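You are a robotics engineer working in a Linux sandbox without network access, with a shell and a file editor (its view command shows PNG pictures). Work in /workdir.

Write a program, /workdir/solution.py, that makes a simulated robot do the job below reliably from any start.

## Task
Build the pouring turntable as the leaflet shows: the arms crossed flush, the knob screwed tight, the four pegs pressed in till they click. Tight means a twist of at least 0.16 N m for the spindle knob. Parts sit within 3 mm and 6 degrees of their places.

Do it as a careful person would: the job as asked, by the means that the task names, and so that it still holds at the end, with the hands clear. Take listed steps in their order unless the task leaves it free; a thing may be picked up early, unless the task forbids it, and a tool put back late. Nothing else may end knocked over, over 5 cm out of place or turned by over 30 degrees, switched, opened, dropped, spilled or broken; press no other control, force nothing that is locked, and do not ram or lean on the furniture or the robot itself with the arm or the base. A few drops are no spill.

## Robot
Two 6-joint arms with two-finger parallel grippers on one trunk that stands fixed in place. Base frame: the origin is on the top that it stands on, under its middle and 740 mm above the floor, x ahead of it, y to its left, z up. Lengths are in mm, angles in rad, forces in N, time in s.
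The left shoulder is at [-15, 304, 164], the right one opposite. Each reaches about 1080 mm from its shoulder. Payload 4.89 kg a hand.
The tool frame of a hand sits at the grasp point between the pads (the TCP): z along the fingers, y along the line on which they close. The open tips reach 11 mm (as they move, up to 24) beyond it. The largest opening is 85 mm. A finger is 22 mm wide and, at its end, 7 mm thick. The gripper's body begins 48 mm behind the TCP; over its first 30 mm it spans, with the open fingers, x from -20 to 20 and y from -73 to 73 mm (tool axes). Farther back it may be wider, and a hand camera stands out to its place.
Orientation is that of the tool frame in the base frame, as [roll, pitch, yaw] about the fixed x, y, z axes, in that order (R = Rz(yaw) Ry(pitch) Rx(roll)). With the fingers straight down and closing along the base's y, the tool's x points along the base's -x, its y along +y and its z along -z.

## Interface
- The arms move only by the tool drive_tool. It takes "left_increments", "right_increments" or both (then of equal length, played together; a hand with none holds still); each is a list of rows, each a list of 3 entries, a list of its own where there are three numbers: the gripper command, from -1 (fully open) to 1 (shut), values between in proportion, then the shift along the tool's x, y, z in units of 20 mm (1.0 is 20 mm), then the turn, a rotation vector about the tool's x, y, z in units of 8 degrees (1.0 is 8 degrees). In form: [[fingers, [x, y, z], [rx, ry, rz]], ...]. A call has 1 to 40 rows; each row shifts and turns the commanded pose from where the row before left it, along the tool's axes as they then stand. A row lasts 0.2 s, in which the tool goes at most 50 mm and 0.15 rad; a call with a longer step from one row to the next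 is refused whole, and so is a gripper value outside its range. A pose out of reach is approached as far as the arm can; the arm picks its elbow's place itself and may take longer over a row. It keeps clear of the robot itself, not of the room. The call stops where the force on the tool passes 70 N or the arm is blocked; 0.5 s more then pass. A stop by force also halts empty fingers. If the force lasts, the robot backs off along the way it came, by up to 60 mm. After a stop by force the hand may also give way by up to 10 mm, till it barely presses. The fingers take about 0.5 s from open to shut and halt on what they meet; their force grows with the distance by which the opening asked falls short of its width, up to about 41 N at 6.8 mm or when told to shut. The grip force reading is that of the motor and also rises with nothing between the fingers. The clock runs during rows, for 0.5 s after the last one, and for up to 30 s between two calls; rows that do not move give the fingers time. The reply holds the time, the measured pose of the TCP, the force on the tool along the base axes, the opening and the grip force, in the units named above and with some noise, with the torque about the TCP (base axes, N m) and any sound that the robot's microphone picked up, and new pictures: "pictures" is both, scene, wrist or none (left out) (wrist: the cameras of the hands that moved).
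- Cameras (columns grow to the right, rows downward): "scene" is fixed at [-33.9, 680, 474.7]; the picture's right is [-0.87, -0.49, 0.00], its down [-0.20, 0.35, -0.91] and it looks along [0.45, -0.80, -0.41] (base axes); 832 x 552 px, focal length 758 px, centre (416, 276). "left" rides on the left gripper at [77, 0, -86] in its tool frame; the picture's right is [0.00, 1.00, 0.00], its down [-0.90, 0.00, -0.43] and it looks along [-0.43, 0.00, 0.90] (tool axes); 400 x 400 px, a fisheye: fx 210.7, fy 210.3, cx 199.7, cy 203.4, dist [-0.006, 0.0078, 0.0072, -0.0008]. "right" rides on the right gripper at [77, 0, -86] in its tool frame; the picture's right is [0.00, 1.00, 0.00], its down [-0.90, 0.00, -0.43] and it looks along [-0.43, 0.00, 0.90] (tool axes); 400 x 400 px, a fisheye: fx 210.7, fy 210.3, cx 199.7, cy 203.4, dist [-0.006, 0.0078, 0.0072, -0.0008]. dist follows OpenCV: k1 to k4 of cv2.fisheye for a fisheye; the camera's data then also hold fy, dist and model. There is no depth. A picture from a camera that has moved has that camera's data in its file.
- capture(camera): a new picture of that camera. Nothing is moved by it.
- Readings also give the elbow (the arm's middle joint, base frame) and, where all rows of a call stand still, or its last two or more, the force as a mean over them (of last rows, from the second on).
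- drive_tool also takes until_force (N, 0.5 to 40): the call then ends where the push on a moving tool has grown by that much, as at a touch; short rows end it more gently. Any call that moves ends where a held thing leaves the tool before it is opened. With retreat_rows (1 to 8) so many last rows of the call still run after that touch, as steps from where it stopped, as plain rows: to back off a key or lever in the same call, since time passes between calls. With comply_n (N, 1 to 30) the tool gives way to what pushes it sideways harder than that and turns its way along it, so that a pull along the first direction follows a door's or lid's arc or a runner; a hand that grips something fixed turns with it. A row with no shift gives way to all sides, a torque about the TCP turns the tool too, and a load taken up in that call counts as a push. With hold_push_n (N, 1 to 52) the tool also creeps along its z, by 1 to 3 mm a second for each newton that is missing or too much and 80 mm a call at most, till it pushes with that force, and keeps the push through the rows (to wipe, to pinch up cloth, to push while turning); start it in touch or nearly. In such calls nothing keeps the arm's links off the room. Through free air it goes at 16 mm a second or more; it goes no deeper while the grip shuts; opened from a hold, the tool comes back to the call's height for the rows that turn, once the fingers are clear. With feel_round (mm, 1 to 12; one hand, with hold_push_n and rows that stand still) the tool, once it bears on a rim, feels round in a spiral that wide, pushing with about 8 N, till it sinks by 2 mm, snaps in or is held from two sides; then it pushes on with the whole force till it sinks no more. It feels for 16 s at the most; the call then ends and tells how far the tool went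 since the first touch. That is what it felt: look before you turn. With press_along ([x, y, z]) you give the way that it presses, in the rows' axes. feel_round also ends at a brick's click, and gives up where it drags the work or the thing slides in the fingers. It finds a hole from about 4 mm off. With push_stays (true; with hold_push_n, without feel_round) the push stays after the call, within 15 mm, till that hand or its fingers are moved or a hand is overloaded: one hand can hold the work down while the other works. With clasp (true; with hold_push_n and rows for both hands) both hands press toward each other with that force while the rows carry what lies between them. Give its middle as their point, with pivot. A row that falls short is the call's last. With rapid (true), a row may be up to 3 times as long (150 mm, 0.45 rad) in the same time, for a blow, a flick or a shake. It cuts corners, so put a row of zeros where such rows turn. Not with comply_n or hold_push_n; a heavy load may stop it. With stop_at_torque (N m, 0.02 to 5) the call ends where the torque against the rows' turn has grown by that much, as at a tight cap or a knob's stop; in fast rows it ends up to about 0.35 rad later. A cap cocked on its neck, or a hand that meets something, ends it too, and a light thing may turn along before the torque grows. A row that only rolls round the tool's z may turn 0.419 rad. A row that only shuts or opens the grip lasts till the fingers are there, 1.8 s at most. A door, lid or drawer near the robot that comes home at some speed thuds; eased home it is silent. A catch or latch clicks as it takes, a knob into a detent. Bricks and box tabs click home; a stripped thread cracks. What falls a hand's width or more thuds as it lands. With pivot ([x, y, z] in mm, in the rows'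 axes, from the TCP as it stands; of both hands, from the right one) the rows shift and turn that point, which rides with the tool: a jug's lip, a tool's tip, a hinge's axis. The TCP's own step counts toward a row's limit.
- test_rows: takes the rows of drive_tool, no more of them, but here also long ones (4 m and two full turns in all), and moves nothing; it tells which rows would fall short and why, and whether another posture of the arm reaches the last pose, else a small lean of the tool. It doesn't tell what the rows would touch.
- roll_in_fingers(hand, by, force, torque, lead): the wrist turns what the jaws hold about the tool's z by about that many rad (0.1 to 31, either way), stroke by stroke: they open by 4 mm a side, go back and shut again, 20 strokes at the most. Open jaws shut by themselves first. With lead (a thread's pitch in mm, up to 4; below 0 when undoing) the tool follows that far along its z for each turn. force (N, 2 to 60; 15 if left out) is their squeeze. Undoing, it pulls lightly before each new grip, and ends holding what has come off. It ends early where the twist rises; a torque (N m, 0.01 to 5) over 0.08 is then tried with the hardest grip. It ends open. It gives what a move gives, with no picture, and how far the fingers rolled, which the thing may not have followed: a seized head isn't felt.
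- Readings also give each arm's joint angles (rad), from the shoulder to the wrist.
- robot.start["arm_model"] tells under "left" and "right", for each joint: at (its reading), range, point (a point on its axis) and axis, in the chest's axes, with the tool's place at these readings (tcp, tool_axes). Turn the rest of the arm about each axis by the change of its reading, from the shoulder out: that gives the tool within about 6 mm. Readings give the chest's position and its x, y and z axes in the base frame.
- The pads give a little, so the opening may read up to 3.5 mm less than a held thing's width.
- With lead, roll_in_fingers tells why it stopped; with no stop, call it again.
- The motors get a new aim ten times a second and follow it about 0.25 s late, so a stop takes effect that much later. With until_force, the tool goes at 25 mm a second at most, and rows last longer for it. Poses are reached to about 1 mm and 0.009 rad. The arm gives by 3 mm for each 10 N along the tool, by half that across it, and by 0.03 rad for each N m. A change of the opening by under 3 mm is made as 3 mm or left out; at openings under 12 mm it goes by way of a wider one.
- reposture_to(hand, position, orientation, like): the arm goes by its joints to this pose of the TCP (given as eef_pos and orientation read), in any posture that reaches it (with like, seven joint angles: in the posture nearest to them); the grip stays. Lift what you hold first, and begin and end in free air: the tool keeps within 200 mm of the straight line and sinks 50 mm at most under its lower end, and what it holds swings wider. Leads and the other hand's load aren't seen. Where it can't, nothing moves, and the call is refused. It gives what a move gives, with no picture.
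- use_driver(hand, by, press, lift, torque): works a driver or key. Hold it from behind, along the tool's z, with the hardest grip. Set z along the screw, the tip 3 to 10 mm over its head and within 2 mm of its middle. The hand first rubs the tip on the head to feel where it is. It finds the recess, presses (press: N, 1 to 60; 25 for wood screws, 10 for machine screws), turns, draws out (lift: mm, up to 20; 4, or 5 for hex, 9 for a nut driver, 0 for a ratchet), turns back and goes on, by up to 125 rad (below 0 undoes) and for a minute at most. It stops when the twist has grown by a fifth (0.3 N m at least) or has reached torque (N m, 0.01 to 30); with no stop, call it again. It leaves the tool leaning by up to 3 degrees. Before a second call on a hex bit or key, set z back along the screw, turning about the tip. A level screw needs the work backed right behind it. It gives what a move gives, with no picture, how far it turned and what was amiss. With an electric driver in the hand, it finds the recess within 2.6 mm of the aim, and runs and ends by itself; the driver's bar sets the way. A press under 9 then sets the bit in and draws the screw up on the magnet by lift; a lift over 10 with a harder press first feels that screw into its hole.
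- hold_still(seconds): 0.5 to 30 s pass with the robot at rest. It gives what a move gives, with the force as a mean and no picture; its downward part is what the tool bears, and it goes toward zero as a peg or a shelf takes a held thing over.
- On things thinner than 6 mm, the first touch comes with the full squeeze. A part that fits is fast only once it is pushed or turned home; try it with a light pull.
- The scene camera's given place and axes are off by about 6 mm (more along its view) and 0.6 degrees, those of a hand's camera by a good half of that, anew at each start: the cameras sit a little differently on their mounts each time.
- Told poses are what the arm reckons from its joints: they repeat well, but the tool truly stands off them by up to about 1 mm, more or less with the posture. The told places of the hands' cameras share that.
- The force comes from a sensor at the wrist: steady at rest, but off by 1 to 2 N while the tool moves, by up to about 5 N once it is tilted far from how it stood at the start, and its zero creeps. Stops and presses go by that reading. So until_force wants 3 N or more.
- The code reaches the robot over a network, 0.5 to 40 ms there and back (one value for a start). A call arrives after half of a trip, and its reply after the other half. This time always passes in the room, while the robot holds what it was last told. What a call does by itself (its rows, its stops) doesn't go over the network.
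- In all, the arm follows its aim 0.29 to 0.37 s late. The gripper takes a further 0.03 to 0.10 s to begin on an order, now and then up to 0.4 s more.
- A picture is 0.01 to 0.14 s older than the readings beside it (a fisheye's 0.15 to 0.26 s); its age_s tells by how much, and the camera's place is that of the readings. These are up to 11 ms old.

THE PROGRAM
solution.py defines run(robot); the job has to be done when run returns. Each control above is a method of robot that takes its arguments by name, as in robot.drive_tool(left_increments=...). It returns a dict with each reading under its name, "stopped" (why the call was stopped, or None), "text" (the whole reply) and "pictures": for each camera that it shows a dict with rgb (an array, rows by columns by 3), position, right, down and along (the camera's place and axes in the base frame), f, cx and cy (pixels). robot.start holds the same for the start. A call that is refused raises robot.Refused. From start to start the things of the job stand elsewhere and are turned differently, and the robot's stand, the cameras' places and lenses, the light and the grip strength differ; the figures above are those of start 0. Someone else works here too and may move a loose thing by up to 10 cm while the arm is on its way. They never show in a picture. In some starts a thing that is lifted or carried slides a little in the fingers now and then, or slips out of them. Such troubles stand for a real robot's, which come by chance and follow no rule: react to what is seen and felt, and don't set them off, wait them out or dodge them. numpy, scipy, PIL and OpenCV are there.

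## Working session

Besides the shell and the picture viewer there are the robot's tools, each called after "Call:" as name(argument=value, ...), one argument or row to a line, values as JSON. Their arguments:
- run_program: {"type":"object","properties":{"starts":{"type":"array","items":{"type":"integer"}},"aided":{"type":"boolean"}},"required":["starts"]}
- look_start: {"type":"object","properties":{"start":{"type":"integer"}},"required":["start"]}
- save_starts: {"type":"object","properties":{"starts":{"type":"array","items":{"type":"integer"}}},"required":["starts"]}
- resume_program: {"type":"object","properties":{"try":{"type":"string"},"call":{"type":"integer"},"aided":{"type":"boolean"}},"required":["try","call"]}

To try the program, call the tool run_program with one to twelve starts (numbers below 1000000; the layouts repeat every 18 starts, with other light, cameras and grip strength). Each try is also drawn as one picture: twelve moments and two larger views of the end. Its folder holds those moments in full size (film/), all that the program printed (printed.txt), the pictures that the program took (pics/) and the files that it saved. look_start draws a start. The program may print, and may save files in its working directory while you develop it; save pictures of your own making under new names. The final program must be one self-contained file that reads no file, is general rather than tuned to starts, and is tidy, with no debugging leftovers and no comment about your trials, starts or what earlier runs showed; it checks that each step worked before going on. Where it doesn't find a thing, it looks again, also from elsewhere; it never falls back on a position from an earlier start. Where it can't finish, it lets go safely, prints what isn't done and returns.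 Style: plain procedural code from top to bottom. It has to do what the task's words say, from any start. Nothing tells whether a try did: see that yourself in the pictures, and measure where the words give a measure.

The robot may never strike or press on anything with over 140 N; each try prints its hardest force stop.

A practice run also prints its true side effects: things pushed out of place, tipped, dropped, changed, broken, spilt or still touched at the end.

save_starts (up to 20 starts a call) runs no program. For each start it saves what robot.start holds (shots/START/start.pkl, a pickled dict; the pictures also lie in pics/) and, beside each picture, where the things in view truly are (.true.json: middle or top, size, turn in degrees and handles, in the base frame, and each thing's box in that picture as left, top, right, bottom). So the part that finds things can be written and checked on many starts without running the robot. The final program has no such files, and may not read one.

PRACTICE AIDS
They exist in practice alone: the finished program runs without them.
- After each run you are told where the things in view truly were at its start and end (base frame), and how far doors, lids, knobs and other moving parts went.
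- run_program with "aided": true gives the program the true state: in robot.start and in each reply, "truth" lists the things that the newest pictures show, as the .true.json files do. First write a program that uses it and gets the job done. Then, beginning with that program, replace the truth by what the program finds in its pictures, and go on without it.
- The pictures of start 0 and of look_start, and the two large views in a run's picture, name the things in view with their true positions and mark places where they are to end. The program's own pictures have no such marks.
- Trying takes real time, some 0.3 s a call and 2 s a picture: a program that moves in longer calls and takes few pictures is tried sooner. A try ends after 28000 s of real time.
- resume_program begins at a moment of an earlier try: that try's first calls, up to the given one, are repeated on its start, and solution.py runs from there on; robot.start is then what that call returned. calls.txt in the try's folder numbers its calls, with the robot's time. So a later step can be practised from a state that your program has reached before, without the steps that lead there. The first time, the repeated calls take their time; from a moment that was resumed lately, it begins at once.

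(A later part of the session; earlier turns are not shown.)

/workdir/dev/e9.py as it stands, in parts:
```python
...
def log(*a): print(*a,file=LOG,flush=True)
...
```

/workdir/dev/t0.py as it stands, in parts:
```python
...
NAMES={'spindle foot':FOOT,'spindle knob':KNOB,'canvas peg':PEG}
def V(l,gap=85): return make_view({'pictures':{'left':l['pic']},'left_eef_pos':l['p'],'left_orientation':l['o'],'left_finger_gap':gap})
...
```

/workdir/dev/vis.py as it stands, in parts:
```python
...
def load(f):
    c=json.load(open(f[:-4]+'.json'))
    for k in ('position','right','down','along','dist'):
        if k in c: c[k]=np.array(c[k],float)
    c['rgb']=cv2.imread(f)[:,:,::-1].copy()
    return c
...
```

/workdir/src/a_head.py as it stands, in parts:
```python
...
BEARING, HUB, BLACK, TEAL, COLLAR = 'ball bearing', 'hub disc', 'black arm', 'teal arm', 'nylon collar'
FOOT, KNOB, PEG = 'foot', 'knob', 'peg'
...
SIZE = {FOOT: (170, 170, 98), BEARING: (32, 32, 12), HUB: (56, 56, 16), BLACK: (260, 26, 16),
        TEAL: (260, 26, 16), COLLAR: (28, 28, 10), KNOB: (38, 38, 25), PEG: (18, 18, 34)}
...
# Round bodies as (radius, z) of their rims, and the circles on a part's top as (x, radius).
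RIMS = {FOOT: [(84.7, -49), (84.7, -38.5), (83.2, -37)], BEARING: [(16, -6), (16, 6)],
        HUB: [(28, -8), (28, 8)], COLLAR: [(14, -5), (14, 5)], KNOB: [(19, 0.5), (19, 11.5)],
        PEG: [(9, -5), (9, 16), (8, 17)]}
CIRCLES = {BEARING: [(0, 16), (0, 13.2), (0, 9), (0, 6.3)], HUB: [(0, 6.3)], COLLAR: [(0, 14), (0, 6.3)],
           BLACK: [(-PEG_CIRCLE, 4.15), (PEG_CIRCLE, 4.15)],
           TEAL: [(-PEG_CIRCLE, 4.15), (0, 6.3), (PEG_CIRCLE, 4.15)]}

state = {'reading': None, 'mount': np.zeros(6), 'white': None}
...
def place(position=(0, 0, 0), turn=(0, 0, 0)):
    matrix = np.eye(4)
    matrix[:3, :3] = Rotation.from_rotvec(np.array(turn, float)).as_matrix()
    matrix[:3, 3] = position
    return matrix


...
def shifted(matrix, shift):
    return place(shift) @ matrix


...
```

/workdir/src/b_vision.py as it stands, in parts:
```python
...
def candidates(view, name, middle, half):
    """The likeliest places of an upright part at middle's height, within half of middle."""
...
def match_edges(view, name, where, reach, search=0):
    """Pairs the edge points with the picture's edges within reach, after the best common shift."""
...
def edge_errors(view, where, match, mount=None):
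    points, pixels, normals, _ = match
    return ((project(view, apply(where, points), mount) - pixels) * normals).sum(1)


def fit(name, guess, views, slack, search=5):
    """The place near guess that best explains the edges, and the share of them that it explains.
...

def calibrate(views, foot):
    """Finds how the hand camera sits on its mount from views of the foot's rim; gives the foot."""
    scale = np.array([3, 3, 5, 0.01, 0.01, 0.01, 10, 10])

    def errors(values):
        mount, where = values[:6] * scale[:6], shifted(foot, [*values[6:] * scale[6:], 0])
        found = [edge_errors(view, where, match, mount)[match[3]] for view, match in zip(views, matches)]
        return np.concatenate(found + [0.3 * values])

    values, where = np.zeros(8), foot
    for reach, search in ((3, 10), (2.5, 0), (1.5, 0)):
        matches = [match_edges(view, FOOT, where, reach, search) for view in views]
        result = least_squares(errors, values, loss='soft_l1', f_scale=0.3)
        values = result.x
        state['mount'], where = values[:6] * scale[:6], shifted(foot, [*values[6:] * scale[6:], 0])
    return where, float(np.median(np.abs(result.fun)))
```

```bash
cd /workdir; cat dev/lib1.py; echo ------; cat dev/e9.py; echo ------; cat dev/t0.py; ls dev runs
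```

```text
import numpy as np, cv2, pickle, json
from scipy.spatial.transform import Rotation as Rot

S = {'cmd':{}, 'op':{'left':85,'right':85}, 'truth':{}}
def note(r):
    S['r'] = r
    for t in r.get('truth',[]) or []:
        if t['name']!='canvas peg': S['truth'][t['name']]=t
    return r
def pose(hand='left'):
    r = S['r']
    return np.array(r[hand+'_eef_pos'], float), Rot.from_euler('xyz', r[hand+'_orientation']).as_matrix()
def down(yaw=0.0, lean=0.0):
    return Rot.from_euler('z', yaw).as_matrix() @ np.diag([-1.0, 1.0, -1.0]) @ Rot.from_euler('y', lean).as_matrix()
def gval(op):
    return float(np.clip(1 - 2*op/85.0, -1, 1))
def rows_to(p0, R0, p1, R1, op, step=40.0, turn=0.14):
    p1 = np.array(p1, float)
    rv = Rot.from_matrix(R0.T @ R1).as_rotvec()
    n = int(max(1, np.ceil(np.linalg.norm(p1-p0)/step), np.ceil(np.linalg.norm(rv)/turn)))
    rows = []
    R = R0
    for i in range(n):
        rows.append([gval(op), (R.T @ (p1-p0)/n/20).tolist(), (rv/n/np.radians(8)).tolist()])
        R = R @ Rot.from_rotvec(rv/n).as_matrix()
    return rows
def still(op, n):
    return [[gval(op), [0,0,0], [0,0,0]] for _ in range(n)]
def show(tag,r,hand='left'):
    extra=[l for l in r['text'].split('\n') if not l.startswith(('left_','right_','chest','clock','left joints','right joints'))]
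    print(tag, r[hand+'_eef_pos'], r[hand+'_orientation'], 'F', r[hand+'_force'], 'T', r[hand+'_torque'], 'gap', r[hand+'_finger_gap'], r[hand+'_finger_force'], 't', r['clock'], extra or '')
def go(robot, way, op=None, hand='left', step=40.0, settle=1, tag='', **kw):
    op = S['op'][hand] if op is None else op
    S['op'][hand]=op
    p, R = S['cmd'].get(hand) or pose(hand)
    rows = []
    for p1, R1 in way:
        R1 = R if R1 is None else R1
        rows += rows_to(p, R, p1, R1, op, step)
        p, R = np.array(p1, float), R1
    rows += still(op, settle)
    while rows:
        r = note(robot.drive_tool(**{hand+'_increments': rows[:40]}, **kw))
        rows = rows[40:]
        if r['stopped']: break
    q, Q = pose(hand)
    S['cmd'][hand] = None if (r['stopped'] or 'hold_push_n' in kw or 'fell short' in r['text'] or np.linalg.norm(q-p)>15) else (p,R)
    show(f'{tag} to {np.round(p,1)}', r, hand)
    return r
def C(name):
    return np.array(S['truth'][name]['centre'],float)
def park(robot,h1=-2.7,rad=430):
    p,R=pose('right'); base=np.array([60,-420.])
    h0=S['r']['right_joint angles'][0]
    way=[([p[0],p[1],235],None)]
    n=int(abs(h1-h0)/0.3)+1
    for h in np.linspace(h0,h1,n+1)[1:]:
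        xy=base+rad*np.array([np.cos(h),np.sin(h)])+134*np.array([-np.sin(h),np.cos(h)])
        way.append(([xy[0],xy[1],235],down(h-h0)))
    return go(robot,way,85,hand='right',step=48)
def at(xy,z): return np.array([xy[0],xy[1],z],float)
------
M=np.array([1.45,-1.4,1.8,*np.radians([-0.62,0.34,-0.17])])
LOG=open('log.txt','w')
def log(*a): print(*a,file=LOG,flush=True)
def show(tag,r,hand='left'):
    extra=[l[:120] for l in r['text'].split('\n') if not l.startswith(('left_','right_','chest','clock','left joints','right joints'))]
    if tag[0]!=' ': log(tag, r[hand+'_eef_pos'], r[hand+'_orientation'], 'F', r[hand+'_force'], 'T', r[hand+'_torque'], 't', r['clock'], extra or '')
def rel(robot,way,**kw):
    S['cmd']['left']=None
    return go(robot,way,**kw)
def tr(robot):
    r=robot.capture(camera='left'); log('   ',[(t['name'][:4],t['centre'],t['yaw'],t['tilt'],t['foot_top_z']) for t in r['truth'] if t['name'] in ('spindle foot','teal arm') or (t['name']=='canvas peg' and t['centre'][2]>40)])
def see(P,r=4.0):
    x,s,e=hole(fixed(S['r']['pictures']['left'],M),np.array(P,float),r)
    p,R=pose(); h=np.array([x[0],x[1],P[2]]); t=R.T@(h-p)
    log('  hole',np.round(x,2),s,e); return h,t
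def run(robot):
    note(robot.start); S['op']['left']=50
    pegs=[(373,-188),(384,-237),(395,-285),(407,-334)]
    f=np.array([284.5,12.5,0])
    trials={0:[('A',-10,0,0),('A',-10,0.8,0),('A',-10,-0.8,0),('A',-10,0,1),('A',14,0,0),('A',14,0.8,0.5),('A',14,-0.8,-1),('B',0,0,0),('B',0,0.7,0.7),('A',-10,0,-0.5)],1:[('B',0,0,-0.7),('A',-10,0,0)]}
    ang0=0
    for k,(c,ang) in enumerate(zip(pegs[:2],[-90,0])):
        R=down(-np.pi/2+0.22)
        go(robot,[(at(pose()[0],170),None),(at(c,170),R),(at(c,85),R)],op=36)
        rel(robot,[(at(c,47),R)],step=15)
        rel(robot,[],op=0,settle=4,tag='shut')
        p0,R0=pose()
        rel(robot,[(p0+[0,0,20],None)],step=5)
        rel(robot,[(p0+[0,0,36],None)],step=10,settle=2,pictures='wrist')
        h,_=see(at(p0,18)); tip=R0.T@(at(h,7)-p0); log('tip',tip); tip[1]=0
        a=np.radians(ang)+ang0
        h=at(f+112*np.array([np.cos(a),np.sin(a),0]),78)
        R2=down(a)
        rel(robot,[(at(c,170),R),(at(h,170),R2),(at(h,150),R2)])
        for n,(kind,lam,er,et) in enumerate(trials[k]):
            log('--- trial',kind,lam,er,et)
            rel(robot,[(at(h,140),R2)],settle=2,pictures='wrist')
            h,t=see(h); a=np.arctan2(h[1]-f[1],h[0]-f[0]); ang0=a-np.radians(ang)
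            u=np.array([np.cos(a),np.sin(a),0]); v=np.array([-u[1],u[0],0])
            def P(r,z,lean):
                Q=Rot.from_rotvec(v*np.radians(lean)).as_matrix()@down(a)
                return (h+u*(r+er)+v*et+[0,0,z]-Q@tip,Q)
            if kind=='A':
                sg=1 if lam<0 else -1
                rel(robot,[P(0.5+1.5*sg,6,lam)],step=8)
                rel(robot,[P(0.5+1.5*sg,-5,lam)],step=3,tag='dip')
                go(robot,[P(0.7-0.8*sg,-6.5,lam)],step=1.2,tag='slide')
                go(robot,[P(0.7-0.8*sg*(1-s*0.5),-6.5-2.5*s,lam+(3-lam)*s) for s in (0.2,0.4,0.6,0.8,1)],tag='upright')
                r=go(robot,[P(0.7,-18,3)],step=2,until_force=4,settle=0,tag='down')
            else:
                rel(robot,[P(0.5,6,0)],step=8)
                rel(robot,[P(0.5,-5,0)],step=3,tag='dip')
                rel(robot,[],settle=3,hold_push_n=7,feel_round=2,tag='feel')
            p,Q=pose(); w=p+Q@tip-h; log('  RESULT tip r,t,z',np.round([w@u,w@v,w[2]],1))
            tr(robot)
            if n<len(trials[k])-1: rel(robot,[(p+[0,0,22],None)],step=5)
        for i in range(10):
            p,Q=pose(); z=(p+Q@tip-h)[2]
            r=rel(robot,[(p-[0,0,2],None)],settle=2,tag='press')
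            if r['left_force'][2]>28 or 'snap' in r['text']: break
        tr(robot)
        rel(robot,[(pose()[0]+[0,0,10],None)],step=3,tag='ease')
        rel(robot,[],op=36,settle=3,tag='open',pictures='wrist')
        rel(robot,[(at(pose()[0],170),None)],pictures='wrist')
        tr(robot)
------
import pickle,sys,time,json,glob
exec(open('/workdir/src/a_head.py').read()+open('/workdir/src/b_vision.py').read())
np.set_printoptions(suppress=True,precision=2,linewidth=220)
NAMES={'spindle foot':FOOT,'spindle knob':KNOB,'canvas peg':PEG}
def V(l,gap=85): return make_view({'pictures':{'left':l['pic']},'left_eef_pos':l['p'],'left_orientation':l['o'],'left_finger_gap':gap})
def VF(f,gap):
    c=json.load(open(f[:-4]+'.json')); c['rgb']=cv2.imread(f)[:,:,::-1].copy()
    A=Rotation.from_matrix(np.array([c['right'],c['down'],c['along']]).T).as_matrix(); M=np.array([[0,1,0],[-0.9026,0,-0.4305],[-0.4305,0,0.9026]]).T
    R=A@M.T; p=np.array(c['position'])-R@np.array([77,0,-86.])
    return make_view({'pictures':{'left':c},'left_eef_pos':p,'left_orientation':Rotation.from_matrix(R).as_euler('xyz'),'left_finger_gap':gap})
def draw(view,items,sc=3,crop=None,text=''):
    im=cv2.resize(np.asarray(view['lens']['rgb'])[:,:,::-1],None,fx=sc,fy=sc,interpolation=cv2.INTER_CUBIC)
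    for n,w in items:
        m=match_edges(view,n,w,1.25); e=edge_errors(view,w,m); px=project(view,apply(w,m[0]))
        for u,ok in zip(px,m[3]&(abs(e)<0.8)): cv2.circle(im,tuple(np.round((u+0.5)*sc-0.5).astype(int).tolist()),1,(0,255,0) if ok else (255,0,255),-1)
    if crop is not None:
        x,y,h=[int(v) for v in crop]; x=min(max(x,h),400-h); y=min(max(y,h),400-h); im=im[(y-h)*sc:(y+h)*sc,(x-h)*sc:(x+h)*sc].copy()
    cv2.putText(im,text,(4,14),0,0.45,(0,255,255)); return im
def sheet(f,ims,cols):
    ims=list(ims)
    while len(ims)%cols: ims.append(ims[0]*0)
    cv2.imwrite(f,np.vstack([np.hstack(ims[i:i+cols]) for i in range(0,len(ims),cols)]))
dev:
cal1.py
cal2.py
cal3.py
e1.py
e2.py
e3.py
e4.py
e5.py
e6.py
e7.py
e8.py
e9.py
lib0.py
lib1.py
mont.py
t0.py
v0.py
vis.py

runs:
002_start4
003_start0
004_start6
005_start6
006_start6
007_start6
008_start6
009_start0
009_start1
009_start10
009_start12
009_start17
009_start4
010_start6
011_start6
012_start6
```

```bash
cd /workdir; cat dev/e3.py; echo ------; cat dev/e4.py; echo -----; cat dev/e6.py | head -60; cat runs/012_start6/log.txt | head -80
```

```text
def ring(robot,name,w,zg,h,yaw=-np.pi/2,off=(0,0)):
    R=down(yaw)
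    c=C(name)
    go(robot,[(at(pose()[0],160),None),(at(c,160),R),(at(c,70),R)],op=min(85,w+24),pictures='wrist',tag=name)
    c=C(name)
    go(robot,[(at(c,70),R),(at(c,zg),R)],step=15,pictures='wrist')
    go(robot,[],op=0,settle=4,pictures='wrist',tag='shut')
    f=C('spindle foot')
    z0=98+zg-4
    go(robot,[(at(c,160),R),(at(f,160),R),(at(f,z0+25),R)],pictures='wrist')
    f=C('spindle foot')+np.array([*off,0])
    go(robot,[(at(f,z0+3),R)],pictures='wrist')
    r=go(robot,[(at(f,zg+20),R)],step=5,until_force=5,settle=0,pictures='wrist',tag='down')
    if pose()[0][2]>z0-20:
        go(robot,[],settle=3,hold_push_n=8,feel_round=4,pictures='wrist',tag='feel')
        r=go(robot,[(at(pose()[0],zg+20),R)],step=5,until_force=5,settle=0,pictures='wrist',tag='down')
    go(robot,[],op=min(85,w+16),settle=3,tag='open')
    go(robot,[(at(pose()[0],150),None)],pictures='both')
    print(S['truth'][name],S['truth']['spindle foot'])
def arm(robot,name,yawto,d=32):
    t=S['truth'][name]; c=C(name); yaw=np.radians((t['yaw']+90)%180-90); R=down(yaw)
    go(robot,[(at(pose()[0],160),None),(at(c-d*R[:,0],160),R),(at(c-d*R[:,0],80),R)],op=50,pictures='wrist',tag=name)
    t=S['truth'][name]; c=C(name); yaw=np.radians((t['yaw']+90)%180-90); R=down(yaw)
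    g=c-d*R[:,0]; zg=30
    go(robot,[(at(g,70),R),(at(g,zg),R)],step=15,pictures='wrist')
    go(robot,[],op=0,settle=4,pictures='wrist',tag='shut')
    R2=down(yawto); f=C('spindle foot')-d*R2[:,0]; z0=98+zg-4
    go(robot,[(at(g,160),R),(at(f,160),R2),(at(f,z0+25),R2)],pictures='wrist')
    f=C('spindle foot')-d*R2[:,0]
    go(robot,[(at(f,z0+3),R2)],pictures='wrist')
    r=go(robot,[(at(f,zg+20),R2)],step=5,until_force=4,settle=0,pictures='wrist',tag='down')
    if pose()[0][2]>z0-20:
        go(robot,[],settle=3,hold_push_n=6,feel_round=4,pictures='wrist',tag='feel')
        r=go(robot,[(at(pose()[0],zg+20),R2)],step=5,until_force=4,settle=0,pictures='wrist',tag='down')
    go(robot,[],op=42,settle=3,tag='open')
    go(robot,[(at(pose()[0],150),None)],pictures='both')
    print(S['truth'][name],S['truth']['spindle foot'])
def run(robot):
    note(robot.start)
    p,R=pose()
    go(robot,[([330,0,240],down())],pictures='wrist')
    park(robot)
    f=C('spindle foot')
    for yaw,z,d in [(0,150,0),(-1.05,130,-30),(-2.1,200,0),(-3.1,130,-50),(-1.57,115,0),(0,115,-60),(1.0,150,-20)]:
        R=down(yaw)
        go(robot,[(at(f+d*R[:,0],z),R)],pictures='wrist',settle=2)
    go(robot,[(at(f,160),down(-0.5))])
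    ring(robot,'ball bearing',32,30,12)
    ring(robot,'hub disc',56,26.5,16)
    arm(robot,'black arm',0)
    arm(robot,'teal arm',-np.pi/2)
    ring(robot,'nylon collar',28,30,10)
------
def run(robot):
    note(robot.start); S['op']['left']=44
    R=down(-np.pi/2)
    go(robot,[(at((336,-319),160),R),(at((336,-319),75),R)],op=60,pictures='wrist')
    c=C('spindle knob'); print(S['truth']['spindle knob'])
    zg=39
    go(robot,[(at(c,75),R),(at(c,zg),R)],step=15,pictures='wrist')
    go(robot,[],op=0,settle=4,pictures='wrist',tag='shut')
    f=np.array([284.,13,0]); z0=98+zg-4
    R2=down(-np.pi/4)
    go(robot,[(at(c,170),R),(at(f,170),R2),(at(f,z0+25),R2)],pictures='both')
    go(robot,[(at(f,z0+3),R2)],pictures='wrist')
    r=go(robot,[(at(f,zg+20),R2)],step=5,until_force=4,settle=0,pictures='both',tag='down')
    print(S['truth']['spindle knob'])
    for k in range(8):
        r=note(robot.roll_in_fingers(hand='left',by=12,lead=1.25,torque=0.22))
        show('roll',r)
        r=robot.capture(camera='scene'); print([t for t in r['truth'] if t['name'] in ('spindle knob','spindle foot','teal arm')])
        if 'twist' in S['r']['text']: break
    S['cmd']['left']=None; S['op']['left']=50
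    go(robot,[(at(f,170),None)],pictures='both')
-----
def run(robot):
    note(robot.start)
    log=[]
    def shot(tag,way):
        r=go(robot,way,pictures='wrist',settle=2,tag=tag)
        log.append(dict(tag=tag,pic=r['pictures']['left'],p=r['left_eef_pos'],o=r['left_orientation'],q=r['left_joint angles'],truth=r['truth']))
    shot('over',[([330,0,240],down())])
    park(robot)
    f=C('spindle foot')
    def aim(c,yaw,lean,dist,side=0):
        R=down(yaw,lean)
        return (c-R[:,2]*dist+R[:,1]*side,R)
    for yaw,lean,d,s in [(0,0,120,0),(0,-0.35,125,0),(-1.0,0,200,0),(-2.0,0.3,150,0),(-3.0,0,125,0),(-2.0,0,125,50),(-1.0,0,125,-50),(0,0,200,0),(1.0,0,130,0)]:
        shot('foot',[aim(at(f,0),yaw,lean,d,s)])
    shot('arms',[([320,270,200],down())])
    f=(C('teal arm')+C('black arm'))/2
    for yaw,lean,d,s in [(0,0,80,0),(0,-0.3,130,0),(-0.8,0,160,0),(-1.6,0,110,0),(-2.4,0,90,0),(-3.0,0,130,0),(-1.6,0.3,150,0)]:
        shot('arms',[aim(at(f,0),yaw,lean,d,s)])
    shot('parts',[([300,150,200],down(-1.57)),([290,-300,200],down(-1.57))])
    for n in ['ball bearing','hub disc','nylon collar','spindle knob']:
        R=down(-1.57); c=C(n)
        shot(n,[(at(c,150)-R[:,0]*20,R)] if n=='hub disc' else [(at(c,90)-R[:,0]*20,R)])
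    pickle.dump(log,open('log.pkl','wb'))
shut to [ 372.6 -187.6   47.4] [372.7, -187.6, 47.4] [3.14, -0.002, 1.789] F [0.2, -1.0, 0.6] T [0.15, 0.02, 0.01] t 318.8 
  hole [ 373.47 -187.73    4.34] 1.31 0.07
tip [-0.37609948  0.65581055 40.40042432]
--- trial A -10 0 0
  hole [284.26 -98.46   4.09] 0.97 0.13
dip to [284.3 -93.1 112.7] [284.4, -93.1, 113.0] [3.138, 0.174, 1.566] F [0.9, -0.2, 1.4] T [0.0, 0.14, 0.02] t 329.1 
slide to [284.3 -91.  111.2] [285.3, -91.4, 111.6] [3.138, 0.176, 1.566] F [0.2, -2.3, 1.5] T [0.03, 0.03, 0.01] t 330.6 
upright to [ 284.3 -100.5  109.4] [284.8, -100.4, 110.0] [3.136, -0.056, 1.565] F [0.2, -0.1, 2.2] T [0.09, 0.04, 0.0] t 332.4 
down to [ 284.3 -100.9  100.4] [284.8, -100.5, 107.5] [3.138, -0.056, 1.565] F [0.5, 0.0, 1.9] T [0.13, 0.06, 0.0] t 333.8 ['stopped in row 4 (left hand): the force on the tool changed by as much as was asked; the commanded pose now lies on the ']
  RESULT tip r,t,z [  0.2   0.7 -10.9]
    [('spin', [284.0, 14.0, 49.0], -23.0, 0, [0.0, 98.0]), ('teal', [284.0, 14.0, 71.0], 90.0, 3, [56.0, 86.0]), ('canv', [285.0, -99.0, 84.0], 90.0, 4, [67.0, 102.0])]
--- trial A -10 0.8 0
  hole [284.19 -97.89   3.88] 0.99 0.16
dip to [284.2 -93.3 112.7] [284.6, -92.4, 113.1] [3.141, 0.171, 1.569] F [0.1, 2.8, 1.7] T [0.28, 0.03, 0.0] t 340.1 
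slide to [284.2 -91.2 111.2] [284.6, -91.7, 111.8] [3.141, 0.18, 1.569] F [0.6, -2.1, 1.8] T [0.03, 0.08, -0.01] t 341.6 
upright to [ 284.2 -100.7  109.4] [284.5, -100.9, 110.4] [3.14, -0.052, 1.567] F [0.3, 0.5, 2.0] T [0.02, 0.04, 0.0] t 343.5 
down to [ 284.2 -101.1  100.4] [284.9, -100.7, 107.5] [3.14, -0.052, 1.567] F [0.2, -0.5, 1.4] T [0.16, 0.03, 0.02] t 345.0 ['stopped in row 5 (left hand): the force on the tool changed by as much as was asked; the commanded pose now lies on the ']
  RESULT tip r,t,z [  1.1   0.8 -10.9]
    [('spin', [284.0, 14.0, 49.0], -23.0, 0, [0.0, 98.0]), ('teal', [284.0, 14.0, 71.0], 90.0, 3, [56.0, 86.0]), ('canv', [285.0, -100.0, 84.0], 90.0, 5, [67.0, 102.0])]
--- trial A -10 -0.8 0
  hole [284.31 -98.16   3.95] 0.96 0.22
dip to [284.3 -92.  112.7] [285.1, -91.7, 113.4] [3.14, 0.173, 1.576] F [0.8, -1.1, 0.9] T [0.09, 0.12, -0.01] t 351.3 
slide to [284.3 -89.9 111.2] [284.6, -90.2, 112.9] [3.14, 0.178, 1.576] F [0.9, -3.1, 2.1] T [-0.08, 0.12, -0.03] t 352.8 
upright to [284.3 -99.4 109.4] [284.7, -99.9, 111.1] [-3.14, -0.052, 1.576] F [0.3, -3.2, 3.1] T [0.02, 0.02, 0.03] t 354.6 
down to [284.3 -99.8 100.4] [284.8, -99.9, 106.0] [-3.14, -0.056, 1.576] F [0.3, -1.1, 2.8] T [0.08, 0.03, 0.01] t 356.3 ['stopped in row 5 (left hand): the force on the tool changed by as much as was asked; the commanded pose now lies on the ']
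  RESULT tip r,t,z [ -0.2   0.4 -12.4]
    [('spin', [284.0, 14.0, 49.0], -23.0, 0, [0.0, 98.0]), ('teal', [284.0, 14.0, 71.0], 90.0, 4, [54.0, 87.0]), ('canv', [284.0, -99.0, 83.0], 91.0, 4, [65.0, 100.0])]
--- trial A -10 0 1
  hole [284.59 -98.01   4.17] 0.81 0.08
dip to [285.6 -92.6 112.7] [285.5, -91.7, 113.1] [3.14, 0.18, 1.574] F [0.9, 1.4, 1.1] T [0.19, 0.14, -0.01] t 362.7 
slide to [285.6 -90.5 111.2] [285.4, -91.1, 112.2] [3.14, 0.181, 1.574] F [1.8, -2.7, 1.8] T [-0.04, 0.24, -0.01] t 364.1 
upright to [ 285.6 -100.1  109.4] [285.1, -99.8, 110.6] [3.141, -0.047, 1.576] F [0.2, -3.6, 2.3] T [-0.04, 0.04, 0.03] t 366.0 
down to [ 285.6 -100.5  100.4] [285.3, -100.2, 107.2] [-3.141, -0.05, 1.576] F [0.2, -0.6, 1.7] T [0.09, 0.04, 0.0] t 367.5 ['stopped in row 5 (left hand): the force on the tool changed by as much as was asked; the commanded pose now lies on the ']
  RESULT tip r,t,z [  0.5   0.7 -11.2]
    [('spin', [284.0, 14.0, 49.0], -23.0, 0, [0.0, 98.0]), ('teal', [284.0, 14.0, 71.0], 91.0, 3, [55.0, 86.0]), ('canv', [285.0, -99.0, 84.0], 91.0, 4, [67.0, 102.0])]
--- trial A 14 0 0
  hole [284.71 -98.02   3.97] 0.92 0.16
dip to [ 284.7 -106.4  112.3] [285.2, -106.7, 112.3] [-3.142, -0.243, 1.574] F [0.1, -3.4, 2.4] T [-0.05, 0.02, 0.03] t 373.8 
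slide to [ 284.7 -108.9  110.8] [284.6, -107.7, 110.8] [3.142, -0.248, 1.574] F [0.2, 1.5, 2.5] T [0.12, 0.03, 0.03] t 375.3 
upright to [ 284.7 -100.9  109.4] [285.0, -100.0, 109.7] [3.138, -0.05, 1.574] F [0.3, 2.5, 3.1] T [0.25, 0.05, 0.02] t 377.2 
down to [ 284.7 -100.5  100.4] [285.5, -99.6, 108.5] [3.14, -0.05, 1.574] F [0.4, 0.9, 2.7] T [0.17, 0.06, 0.03] t 378.5 ['stopped in row 4 (left hand): the force on the tool changed by as much as was asked; the commanded pose now lies on the ']
  RESULT tip r,t,z [-0.1  0.8 -9.9]
    [('spin', [284.0, 14.0, 49.0], -23.0, 0, [0.0, 98.0]), ('teal', [284.0, 14.0, 71.0], 91.0, 4, [55.0, 87.0]), ('canv', [285.0, -99.0, 86.0], 91.0, 3, [68.0, 103.0])]
--- trial A 14 0.8 0.5
  hole [285.05 -97.99   4.22] 0.91 0.15
dip to [ 285.6 -107.2  112.3] [285.2, -107.4, 112.4] [-3.138, -0.248, 1.578] F [-0.2, -0.8, 1.5] T [0.09, -0.05, -0.02] t 384.8 
slide to [ 285.6 -109.7  110.8] [285.5, -109.1, 111.6] [-3.136, -0.251, 1.578] F [0.3, 2.1, 2.3] T [0.14, 0.01, 0.03] t 386.3 
upright to [ 285.6 -101.6  109.4] [285.3, -101.3, 110.3] [-3.141, -0.058, 1.578] F [-0.2, 1.8, 3.3] T [0.21, -0.04, 0.01] t 388.1 
down to [ 285.6 -101.2  100.4] [285.8, -100.9, 105.6] [-3.141, -0.056, 1.578] F [0.1, 0.3, 2.4] T [0.09, 0.01, 0.01] t 389.9 ['stopped in row 5 (left hand): the force on the tool changed by as much as was asked; the commanded pose now lies on the ']
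  RESULT tip r,t,z [  1.    0.7 -12.8]
    [('spin', [284.0, 14.0, 49.0], -23.0, 0, [0.0, 98.0]), ('teal', [284.0, 14.0, 71.0], 91.0, 4, [54.0, 87.0]), ('canv', [285.0, -100.0, 83.0], 92.0, 5, [65.0, 100.0])]
--- trial A 14 -0.8 -1
  hole [285.68 -98.05   4.1 ] 0.98 0.09
dip to [ 284.8 -105.7  112.3] [284.5, -106.1, 111.9] [3.142, -0.248, 1.586] F [0.0, -1.1, 2.4] T [0.09, -0.02, 0.0] t 396.2 
slide to [ 284.8 -108.2  110.8] [284.7, -108.1, 110.7] [3.142, -0.248, 1.586] F [0.0, -0.6, 1.9] T [0.11, 0.01, 0.0] t 397.7 
upright to [ 284.7 -100.1  109.4] [284.6, -100.3, 109.5] [-3.136, -0.052, 1.585] F [0.7, -2.7, 2.5] T [0.1, 0.09, 0.02] t 399.6 
down to [284.7 -99.7 100.4] [285.2, -100.4, 105.7] [-3.136, -0.056, 1.584] F [0.3, -1.1, 2.2] T [0.13, 0.04, 0.01] t 401.2 ['stopped in row 5 (left hand): the force on the tool changed by as much as was asked; the commanded pose now lies on the ']
  RESULT tip r,t,z [  0.5  -0.7 -12.7]
    [('spin', [284.0, 14.0, 49.0], -23.0, 0, [0.0, 98.0]), ('teal', [284.0, 14.0, 71.0], 90.0, 4, [54.0, 87.0]), ('canv', [285.0, -99.0, 83.0], 92.0, 5, [65.0, 101.0])]
--- trial B 0 0 0
  hole [284.79 -97.76   4.1 ] 0.9 0.16
dip to [284.8 -97.9 113.4] [284.7, -97.8, 113.4] [3.14, 0.003, 1.574] F [0.0, -2.0, 1.3] T [0.0, -0.02, 0.01] t 407.4 
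feel to [284.7 -97.8 113.4] [284.7, -98.3, 102.6] [-3.138, -0.014, 1.579] F [1.0, 2.1, 7.7] T [0.19, 0.04, 0.0] t 425.6 ['the left tool went since the first touch: [0.0, -0.2, -5.3]']
  RESULT tip r,t,z [  0.3  -0.2 -15.8]
    [('spin', [284.0, 14.0, 49.0], -23.0, 0, [0.0, 98.0]), ('teal', [284.0, 14.0, 71.0], 90.0, 5, [52.0, 90.0]), ('canv', [284.0, -98.0, 79.0], 92.0, 2, [62.0, 97.0])]
--- trial B 0 0.7 0.7
  hole [284.03 -98.15   3.97] 0.91 0.15
dip to [284.7 -99.  113.4] [284.6, -99.2, 113.8] [-3.136, -0.006, 1.562] F [0.7, -0.7, 1.6] T [0.12, 0.12, 0.02] t 431.8 
feel to [284.6 -99.2 113.8] [286.4, -99.4, 108.6] [-3.134, 0.0, 1.559] F [-0.1, -0.3, 9.3] T [0.05, 0.13, 0.01] t 449.2 ['the left tool went since the first touch: [1.4, 0.1, -2.7]']
  RESULT tip r,t,z [ 1.6  2.1 -9.8]
    [('spin', [284.0, 14.0, 49.0], -23.0, 0, [0.0, 98.0]), ('teal', [284.0, 14.0, 71.0], 92.0, 5, [52.0, 90.0]), ('canv', [286.0, -100.0, 86.0], 91.0, 1, [69.0, 103.0])]
--- trial A -10 0 -0.5
  hole [287.65 -97.73   4.04] 0.9 0.15
dip to [287.  -92.4 112.7] [287.7, -92.7, 113.1] [-3.14, 0.178, 1.595] F [1.1, -0.7, 2.1] T [0.11, 0.17, 0.0] t 455.5 
slide to [286.9 -90.3 111.2] [287.5, -90.9, 111.8] [-3.14, 0.182, 1.595] F [0.7, -2.2, 3.2] T [-0.01, 0.11, 0.01] t 457.0 
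upright to [287.2 -99.8 109.4] [287.8, -99.3, 110.8] [3.14, -0.049, 1.601] F [0.1, 0.6, 4.4] T [0.25, 0.02, 0.0] t 458.9 
down to [ 287.2 -100.2  100.4] [287.8, -99.6, 110.6] [3.14, -0.047, 1.601] F [0.4, -1.6, 3.7] T [0.15, 0.05, 0.03] t 460.0 ['stopped in row 3 (left hand): the force on the tool changed by as much as was asked; the commanded pose now lies on the ']
  RESULT tip r,t,z [ 0.4  0.2 -7.8]
    [('spin', [284.0, 14.0, 49.0], -23.0, 0, [0.0, 98.0]), ('teal', [284.0, 14.0, 71.0], 94.0, 4, [54.0, 88.0]), ('canv', [288.0, -99.0, 88.0], 94.0, 4, [70.0, 105.0])]
press to [287.8 -99.6 108.6] [288.1, -99.7, 110.0] [3.14, -0.047, 1.601] F [0.7, -1.1, 5.3] T [0.12, 0.11, 0.03] t 461.3 
```

View /workdir/start0/pics/000_scene.png

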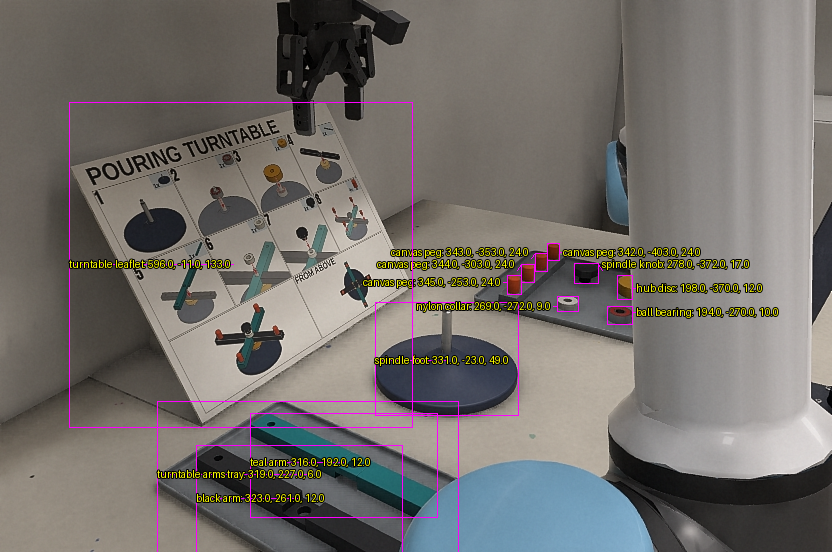

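```bash
cd /workdir; python3 - <<'E'
import re
s=open('src/a_head.py').read()
s=s.replace("FOOT: [(84.7, -49), (84.7, -38.5), (83.2, -37)]","FOOT: [(84.85, -49), (84.85, -37.6), (83.8, -36.6)]")
s=s.replace("KNOB: [(19, 0.5), (19, 11.5)]","KNOB: [(18.8, 0), (18.8, 10.5)]")
s=s.replace("PEG: [(9, -5), (9, 16), (8, 17)]","PEG: [(8.85, -5.8), (8.85, 14), (7.9, 16), (5.7, 17)]")
s=s.replace("BEARING: [(0, 16), (0, 13.2), (0, 9), (0, 6.3)], HUB: [(0, 6.3)], COLLAR: [(0, 14), (0, 6.3)]","BEARING: [(0, 15.85), (0, 13.25), (0, 8.85), (0, 6.1)], HUB: [(0, 6.15)],\n           COLLAR: [(0, 13.9), (0, 6.15)]")
s=s.replace("(0, 6.3), (PEG","(0, 6.15), (PEG")
open('src/a_head.py','w').write(s)
E
cat > /tmp/c1.py <<'E'
exec(open('/workdir/dev/t0.py').read())
for st in (0,1,4,10,12,17):
    L=pickle.load(open(f'/workdir/runs/009_start{st}/log.pkl','rb'))
    state['mount']=np.zeros(6); state['white']=None
    v=[V(l) for l in L]
    c=candidates(v[0],FOOT,np.array([300,15,12.]),130)[0]; c=shifted(c,[0,0,37])
    f,q=fit(FOOT,c,[v[0]],[10,10,10,0,0,0])
    print(st,c[:3,3],f[:3,3],q,[t['centre'] for t in L[0]['truth'] if 'foot' in t['name']])
    f[2,3]=49
    for i in range(1,10):
        w,q=fit(FOOT,f,[v[i]],[10,10,10,0,0,0],search=10); print('   ',i,w[:3,3],round(q,2))
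    t=time.time(); w,res=calibrate(v[1:10],f); print('  cal',w[:3,3],res,state['mount'][:3],np.degrees(state['mount'][3:]),time.time()-t)
E
python3 /tmp/c1.py
```

```text
0 [323. -19.  49.] [324.07 -19.97  50.73] 1.0 [[331.0, -23.0, 49.0]]
    1 [325.16 -20.03  51.73] 1.0
    2 [325.33 -19.98  49.51] 0.97
    3 [329.49 -16.37  51.18] 0.99
    4 [334.31 -20.02  53.16] 1.0
    5 [335.69 -24.53  51.37] 1.0
    6 [332.18 -20.21  48.65] 0.77
    7 [329.83 -16.61  51.86] 1.0
    8 [324.52 -19.83  51.31] 1.0
    9 [325.01 -25.65  51.47] 1.0
  cal [330.25 -22.64  49.  ] 0.12495799214837963 [-2.32  1.66  4.5 ] [-0.45 -0.08 -0.04] 0.15144705772399902
1 [305.  95.  49.] [306.74  96.47  43.74] 1.0 [[305.0, 100.0, 49.0]]
    1 [307.07  96.94  44.48] 1.0
    2 [309.36  96.76  45.37] 0.97
    3 [302.87  96.27  43.96] 1.0
    4 [301.15 100.36  43.98] 1.0
    5 [306.77 103.04  50.31] 0.52
    6 [300.58  99.08  44.53] 0.98
    7 [303.11  95.91  44.37] 0.97
    8 [306.91  96.42  43.87] 1.0
    9 [307.22  95.83  49.91] 0.57
  cal [304.52 100.03  49.  ] 0.10327940086527457 [ 2.47 -1.47 -5.34] [-0.25  0.18 -0.02] 0.13372063636779785
4 [230.  62.  49.] [229.21  62.08  47.14] 1.0 [[230.0, 65.0, 49.0]]
    1 [230.42  62.85  46.78] 1.0
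    2 [232.22  62.68  46.2 ] 0.97
    3 [227.89  65.08  46.19] 1.0
    4 [229.27  67.94  47.11] 1.0
    5 [231.65  68.23  46.53] 1.0
    6 [228.99  67.09  46.55] 0.99
    7 [228.51  65.06  46.53] 0.96
    8 [229.65  62.51  46.31] 1.0
    9 [232.88  63.32  46.8 ] 1.0
  cal [231.21  65.46  49.  ] 0.10564578121033952 [ 2.3  -0.72 -1.81] [-0.57  0.04  0.34] 0.14102554321289062
10 [362.  14.  49.] [366.11  14.4   41.9 ] 1.0 [[366.0, 14.0, 49.0]]
    1 [362.37  14.95  47.29] 0.62
    2 [363.3   14.08  46.63] 0.59
    3 [367.    12.56  42.4 ] 1.0
    4 [369.36  14.18  49.87] 0.55
    5 [367.66  12.11  47.89] 0.62
    6 [368.57  14.2   47.62] 0.45
    7 [366.74  15.98  48.49] 0.55
    8 [366.22  14.72  42.22] 1.0
    9 [364.69  11.32  48.13] 0.55
  cal [364.51  12.66  49.  ] 0.38050921504959595 [-0.51 13.6  -3.38] [ 2.47 -0.33  0.12] 0.14707374572753906
12 [296. -67.  49.] [297.4  -66.05  47.69] 1.0 [[295.0, -68.0, 49.0]]
    1 [297.5  -66.05  48.16] 1.0
    2 [298.66 -65.87  48.72] 0.98
    3 [298.01 -67.7   47.93] 1.0
    4 [297.29 -69.14  47.72] 1.0
    5 [295.02 -69.09  48.41] 1.0
    6 [296.71 -69.54  48.43] 0.97
    7 [298.29 -67.91  48.48] 0.98
    8 [297.12 -66.11  47.69] 1.0
    9 [295.66 -65.47  48.52] 1.0
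  cal [296.2 -67.5  49. ] 0.1219477499478194 [-1.47 -2.55 -1.25] [-0.35 -0.02  0.09] 0.12604546546936035
17 [239. -37.  49.] [238.3  -37.63  47.13] 1.0 [[239.0, -35.0, 49.0]]
    1 [238.76 -37.49  47.78] 1.0
    2 [240.03 -37.42  47.49] 0.97
    3 [235.65 -37.13  46.91] 1.0
    4 [234.77 -34.71  46.87] 1.0
    5 [235.8  -32.67  47.6 ] 1.0
    6 [234.63 -35.07  47.8 ] 0.99
    7 [236.25 -37.51  47.35] 0.97
    8 [238.42 -37.44  46.87] 1.0
    9 [240.26 -35.02  47.32] 1.0
  cal [237.44 -34.92  49.  ] 0.12191539737368044 [ 1.63 -2.24 -2.04] [-0.38  0.19  0.  ] 0.1341707706451416
```

```bash
cd /workdir; python3 - <<'E'
s=open('src/b_vision.py').read()
i=s.index('def calibrate(')
s=s[:i]+'''def fit_mount(views, foot, depth):
    """How the hand camera sits on its mount, from views of the foot's rim and a guess of depth.

    Gives the edges' median error in pixels, the mount and the foot's place.
    """
    scale = np.array([3, 3, 5, 0.01, 0.01, 0.01, 10, 10])

    def errors(values):
        mount, where = values[:6] * scale[:6], shifted(foot, [*values[6:] * scale[6:], 0])
        found = [edge_errors(view, where, match, mount)[match[3]] for view, match in zip(views, matches)]
        return np.concatenate(found + [0.3 * values])

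    values = np.array([0, 0, depth, 0, 0, 0, 0, 0]) / scale
    state['mount'], where = values[:6] * scale[:6], foot
    for reach, search in ((3, 10), (2.5, 0), (1.5, 0)):
        matches = [match_edges(view, FOOT, where, reach, search) for view in views]
        result = least_squares(errors, values, loss='soft_l1', f_scale=0.3)
        values = result.x
        state['mount'], where = values[:6] * scale[:6], shifted(foot, [*values[6:] * scale[6:], 0])
    return float(np.median(np.abs(result.fun))), state['mount'], where

'''
open('src/b_vision.py','w').write(s)
E
cat > /tmp/c1.py <<'E'
exec(open('/workdir/dev/t0.py').read())
for st in (0,1,4,10,12,17):
    L=pickle.load(open(f'/workdir/runs/009_start{st}/log.pkl','rb'))
    state['mount']=np.zeros(6); state['white']=None
    v=[V(l) for l in L]
    c=candidates(v[0],FOOT,np.array([300,15,12.]),130)[0]; c=shifted(c,[0,0,37])
    f,q=fit(FOOT,c,[v[0]],[10,10,10,0,0,0]); f[2,3]=49
    R=[fit_mount(v[1:10],f,d) for d in (-9,-6,-3,0,3,6,9)]
    e,m,w=min(R,key=lambda r:r[0]); state['mount']=m
    print(st,np.round([r[0] for r in R],2),w[:3,3],m[:3],np.degrees(m[3:]))
    print('   per view',[np.round(fit(FOOT,w,[v[i]],[5,5,0,0,0,0])[0][:2,3]-w[:2,3],1).tolist() for i in range(10)])
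    for i,n in zip((19,20,21,22),(BEARING,HUB,COLLAR,KNOB)):
        t=[t for t in L[i]['truth'] if NAMES.get(t['name'],t['name'])==n][0]
        best=max((fit(n,place(t['centre'],(0,0,y)),[v[i]],[4,4,4,0,0,0.2*(n==KNOB)]) for y in ([0,.26,.52] if n==KNOB else [0])),key=lambda r:r[1])
        print('   ',n,best[0][:3,3]-[*t['centre'][:2],4+SIZE[n][2]/2],round(best[1],2),end='')
    print()
    for t in L[18]['truth']:
        if 'peg' in t['name']:
            b=fit(PEG,place(t['centre']),[v[18],v[22],v[21]],[4,4,4,0,0,0]); print('    peg',b[0][:3,3]-t['centre'],round(b[1],2),end='')
    print()
E
python3 /tmp/c1.py; python3 - <<'E'
import pickle,numpy as np
for s in range(18):
    d=pickle.load(open(f'/workdir/shots/{s}/start.pkl','rb'))
    print(s,d['left_eef_pos'],d['left_orientation'],d['right_eef_pos'],d['right_orientation'],d['right_joint angles'][0],d['right_joint angles'][-1])
print(d['arm_model']['left'] if not isinstance(d['arm_model']['left'],dict) else {k:v for k,v in d['arm_model']['left'].items()})
E
```

```text
0 [0.26 0.12 0.12 0.12 0.12 0.13 0.12] [330.23 -22.64  49.  ] [-2.3   1.97  4.52] [-0.38 -0.08 -0.05]
   per view [[-0.4, -0.1], [0.1, -0.1], [0.7, -0.0], [-0.1, 0.1], [-0.2, -0.2], [0.0, 0.0], [0.0, 0.1], [0.1, 0.2], [-0.1, -0.0], [-0.1, -0.1]]
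    ball bearing [-0.85  0.21  1.37] 0.98    hub disc [-1.12 -0.64  0.07] 0.94    nylon collar [-0.73  1.06  1.67] 0.93    knob [-1.4   0.45 -0.14] 1.0
    peg [-1.26  0.44  0.23] 0.99    peg [-1.23  0.49  0.74] 0.99    peg [-0.8   0.34  0.36] 0.98    peg [-0.68  0.33  0.7 ] 0.96
1 [0.1  0.1  0.1  0.1  0.34 0.61 0.62] [304.52 100.03  49.  ] [ 2.47 -1.47 -5.34] [-0.26  0.18 -0.02]
   per view [[-0.1, -0.2], [-0.1, 0.1], [0.6, -0.0], [-0.0, 0.1], [0.1, -0.1], [0.0, 0.2], [0.1, -0.0], [-0.2, -0.1], [-0.0, -0.2], [-0.2, -0.1]]
    ball bearing [0.27 0.07 1.99] 0.97    hub disc [-0.63 -0.51  0.49] 0.86    nylon collar [-0.03  0.98  2.27] 0.94    knob [-0.93 -0.78 -1.13] 1.0
    peg [-0.64 -0.29  0.17] 0.96    peg [-0.02 -0.28  0.44] 0.99    peg [-0.22 -0.53 -0.17] 1.0    peg [ 0.57 -0.85 -0.45] 0.97
4 [0.11 0.11 0.11 0.11 0.11 0.36 0.61] [231.21  65.46  49.  ] [ 2.3  -0.72 -1.81] [-0.57  0.04  0.34]
   per view [[0.3, 0.0], [-0.1, 0.0], [0.6, -0.1], [-0.1, 0.0], [-0.2, -0.2], [0.1, 0.0], [0.1, 0.0], [0.0, 0.1], [-0.1, -0.1], [-0.1, -0.0]]
    ball bearing [1.8  1.35 1.56] 0.99    hub disc [1.09 0.8  0.72] 0.9    nylon collar [1.49 1.3  1.84] 0.96    knob [ 0.8   0.65 -0.62] 1.0
    peg [1.93 0.22 0.27] 0.97    peg [1.57 0.39 0.39] 0.98    peg [1.18 0.55 0.84] 0.99    peg [0.82 0.79 1.03] 0.98
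10 [0.09 0.09 0.09 0.38 0.52 0.53 0.65] [364.84  12.88  49.  ] [-2.78 -0.4  -6.76] [-0.36  0.19 -0.03]
   per view [[0.0, -0.1], [0.0, 0.0], [0.3, 0.0], [-0.1, -0.0], [0.0, -0.0], [-0.0, 0.0], [-0.1, 0.0], [0.1, 0.0], [-0.1, 0.1], [-0.1, -0.2]]
    ball bearing [-1.5  -0.44  0.87] 0.99    hub disc [-1.25 -0.34 -0.35] 0.86    nylon collar [-1.43  0.77  1.33] 0.93    knob [-1.83 -0.22 -0.53] 1.0
    peg [-0.9  -0.21 -0.6 ] 0.96    peg [-1.6  -0.65 -0.44] 0.98    peg [-1.51  0.03  0.37] 0.94    peg [-1.61 -0.05  1.12] 0.95
12 [0.13 0.12 0.12 0.12 0.12 0.35 0.54] [296.2 -67.5  49. ] [-1.47 -2.55 -1.25] [-0.35 -0.02  0.09]
   per view [[0.2, 0.2], [-0.3, -0.0], [0.7, 0.2], [-0.0, -0.1], [0.2, -0.1], [0.1, 0.1], [-0.2, -0.0], [0.1, -0.1], [-0.3, -0.1], [-0.1, 0.0]]
    ball bearing [0.79 0.24 1.38] 0.97    hub disc [ 1.12 -2.69  0.8 ] 0.93    nylon collar [0.27 0.94 1.43] 0.91    knob [ 1.64  0.86 -0.12] 1.0
    peg [ 1.51 -0.12 -0.09] 0.99    peg [0.58 0.1  0.93] 1.0    peg [0.79 0.54 1.63] 1.0    peg [1.29 0.9  2.03] 0.96
17 [0.12 0.12 0.12 0.12 0.12 0.43 0.61] [237.44 -34.92  49.  ] [ 1.63 -2.24 -2.04] [-0.38  0.19  0.  ]
   per view [[0.3, 0.0], [-0.1, -0.1], [0.3, 0.0], [-0.1, 0.1], [-0.1, -0.2], [0.1, 0.0], [-0.0, 0.0], [0.0, 0.0], [-0.1, 0.2], [-0.0, 0.0]]
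    ball bearing [-1.45  0.89  1.52] 0.97    hub disc [-0.74  0.4   0.68] 0.89    nylon collar [-0.65  0.58  1.96] 0.93    knob [-1.08 -0.36 -0.54] 1.0
    peg [-1.23  0.52 -0.11] 0.98    peg [-0.5  -0.1   0.29] 0.93    peg [-1.34  0.44  1.71] 0.94    peg [-1.2   0.77  1.59] 0.86
0 [474.6, -8.4, 298.5] [3.141, 0.0, -3.14] [295.1, -770.1, 312.4] [-3.142, -0.002, 3.14] -1.302 -1.3
1 [539.3, 155.0, 254.2] [-3.141, 0.0, -3.14] [502.8, -391.5, 223.2] [3.142, 0.002, 3.142] -0.243 -0.243
2 [474.4, -14.1, 265.9] [3.141, -0.001, 3.142] [399.2, -394.3, 312.8] [-3.141, 0.0, 3.142] -0.33 -0.33
3 [561.0, 10.1, 252.5] [3.141, 0.0, 3.141] [489.6, -521.9, 253.3] [3.141, 0.0, 3.141] -0.543 -0.541
4 [560.8, 28.1, 222.7] [-3.142, 0.0, 3.142] [301.8, -244.7, 327.4] [3.141, 0.0, -3.142] 0.162 0.162
5 [560.7, 22.8, 221.9] [3.141, 0.0, -3.14] [404.4, -388.9, 279.4] [-3.142, 0.0, -3.142] -0.309 -0.309
6 [559.2, 49.0, 223.0] [-3.142, 0.0, -3.14] [304.1, -364.7, 321.5] [3.141, 0.0, -3.142] -0.344 -0.344
7 [474.6, -4.8, 256.4] [-3.142, 0.0, -3.14] [431.0, -450.7, 264.7] [-3.141, 0.0, 3.142] -0.45 -0.452
8 [598.5, 5.9, 293.1] [3.142, 0.0, -3.14] [522.1, -429.9, 223.0] [3.141, 0.002, 3.141] -0.316 -0.314
9 [560.8, 35.8, 304.7] [-3.138, 0.0, -3.136] [260.6, -287.8, 350.9] [3.141, 0.0, -3.142] -0.01 -0.01
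10 [559.5, 40.4, 285.4] [3.142, 0.0, 3.142] [523.3, -405.3, 223.5] [-3.138, 0.0, -3.138] -0.26 -0.264
11 [473.1, -40.6, 296.0] [3.142, 0.0, -3.142] [398.5, -499.0, 246.3] [-3.138, 0.002, -3.14] -0.625 -0.627
12 [552.8, -97.6, 280.1] [-3.14, 0.002, -3.14] [272.3, -389.6, 348.1] [-3.14, 0.0, -3.141] -0.532 -0.531
13 [561.0, -4.0, 223.3] [-3.14, 0.002, -3.14] [279.7, -269.4, 332.7] [-3.141, 0.0, -3.14] 0.073 0.073
14 [554.6, 85.6, 222.8] [3.141, 0.0, -3.141] [278.4, -270.8, 340.6] [3.141, 0.0, 3.141] 0.068 0.068
15 [561.2, -7.6, 307.4] [-3.141, 0.0, -3.141] [539.4, -512.0, 254.8] [3.142, 0.0, 3.141] -0.468 -0.468
16 [556.7, 70.6, 222.7] [3.142, 0.0, -3.139] [408.9, -384.6, 274.5] [3.141, 0.0, 3.142] -0.291 -0.291
17 [473.4, -31.7, 222.7] [3.141, 0.0, -3.142] [529.0, -592.3, 251.7] [3.141, 0.0, -3.142] -0.625 -0.625
{'at': [0.60947, 0.28763, 0.0, 1.55893, 1.84656, 1.5708, 0.60947], 'range': [[-2.96706, 2.96706], [-1.65806, 1.95477], [0.0, 0.0], [0.03491, 2.86234], [-1.15192, 4.76475], [-2.96706, 2.96706], [-3.05433, 3.05433]], 'point': [[60.0, 420.0, 0.0], [-19.0, 306.8, 0.0], [-19.0, 306.8, 0.0], [154.9, 345.2, 407.6], [464.1, 129.3, 300.8], [391.4, 25.2, 300.8], [473.4, -32.0, 200.8]], 'axis': [[0.0, 0.0, -1.0], [0.5724, 0.82, 0.0], [0.0, 0.0, 0.0], [0.5724, 0.82, 0.0], [-0.5724, -0.82, 0.0], [0.82, -0.5724, -0.0001], [0.0001, -0.0001, 1.0]], 'slides': [False, False, False, False, False, False, False], 'tcp': [473.4, -32.0, 58.7], 'tool_axes': [[-1.0, 0.0, 0.0001], [0.0, 1.0, 0.0001], [-0.0001, 0.0001, -1.0]]}
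```

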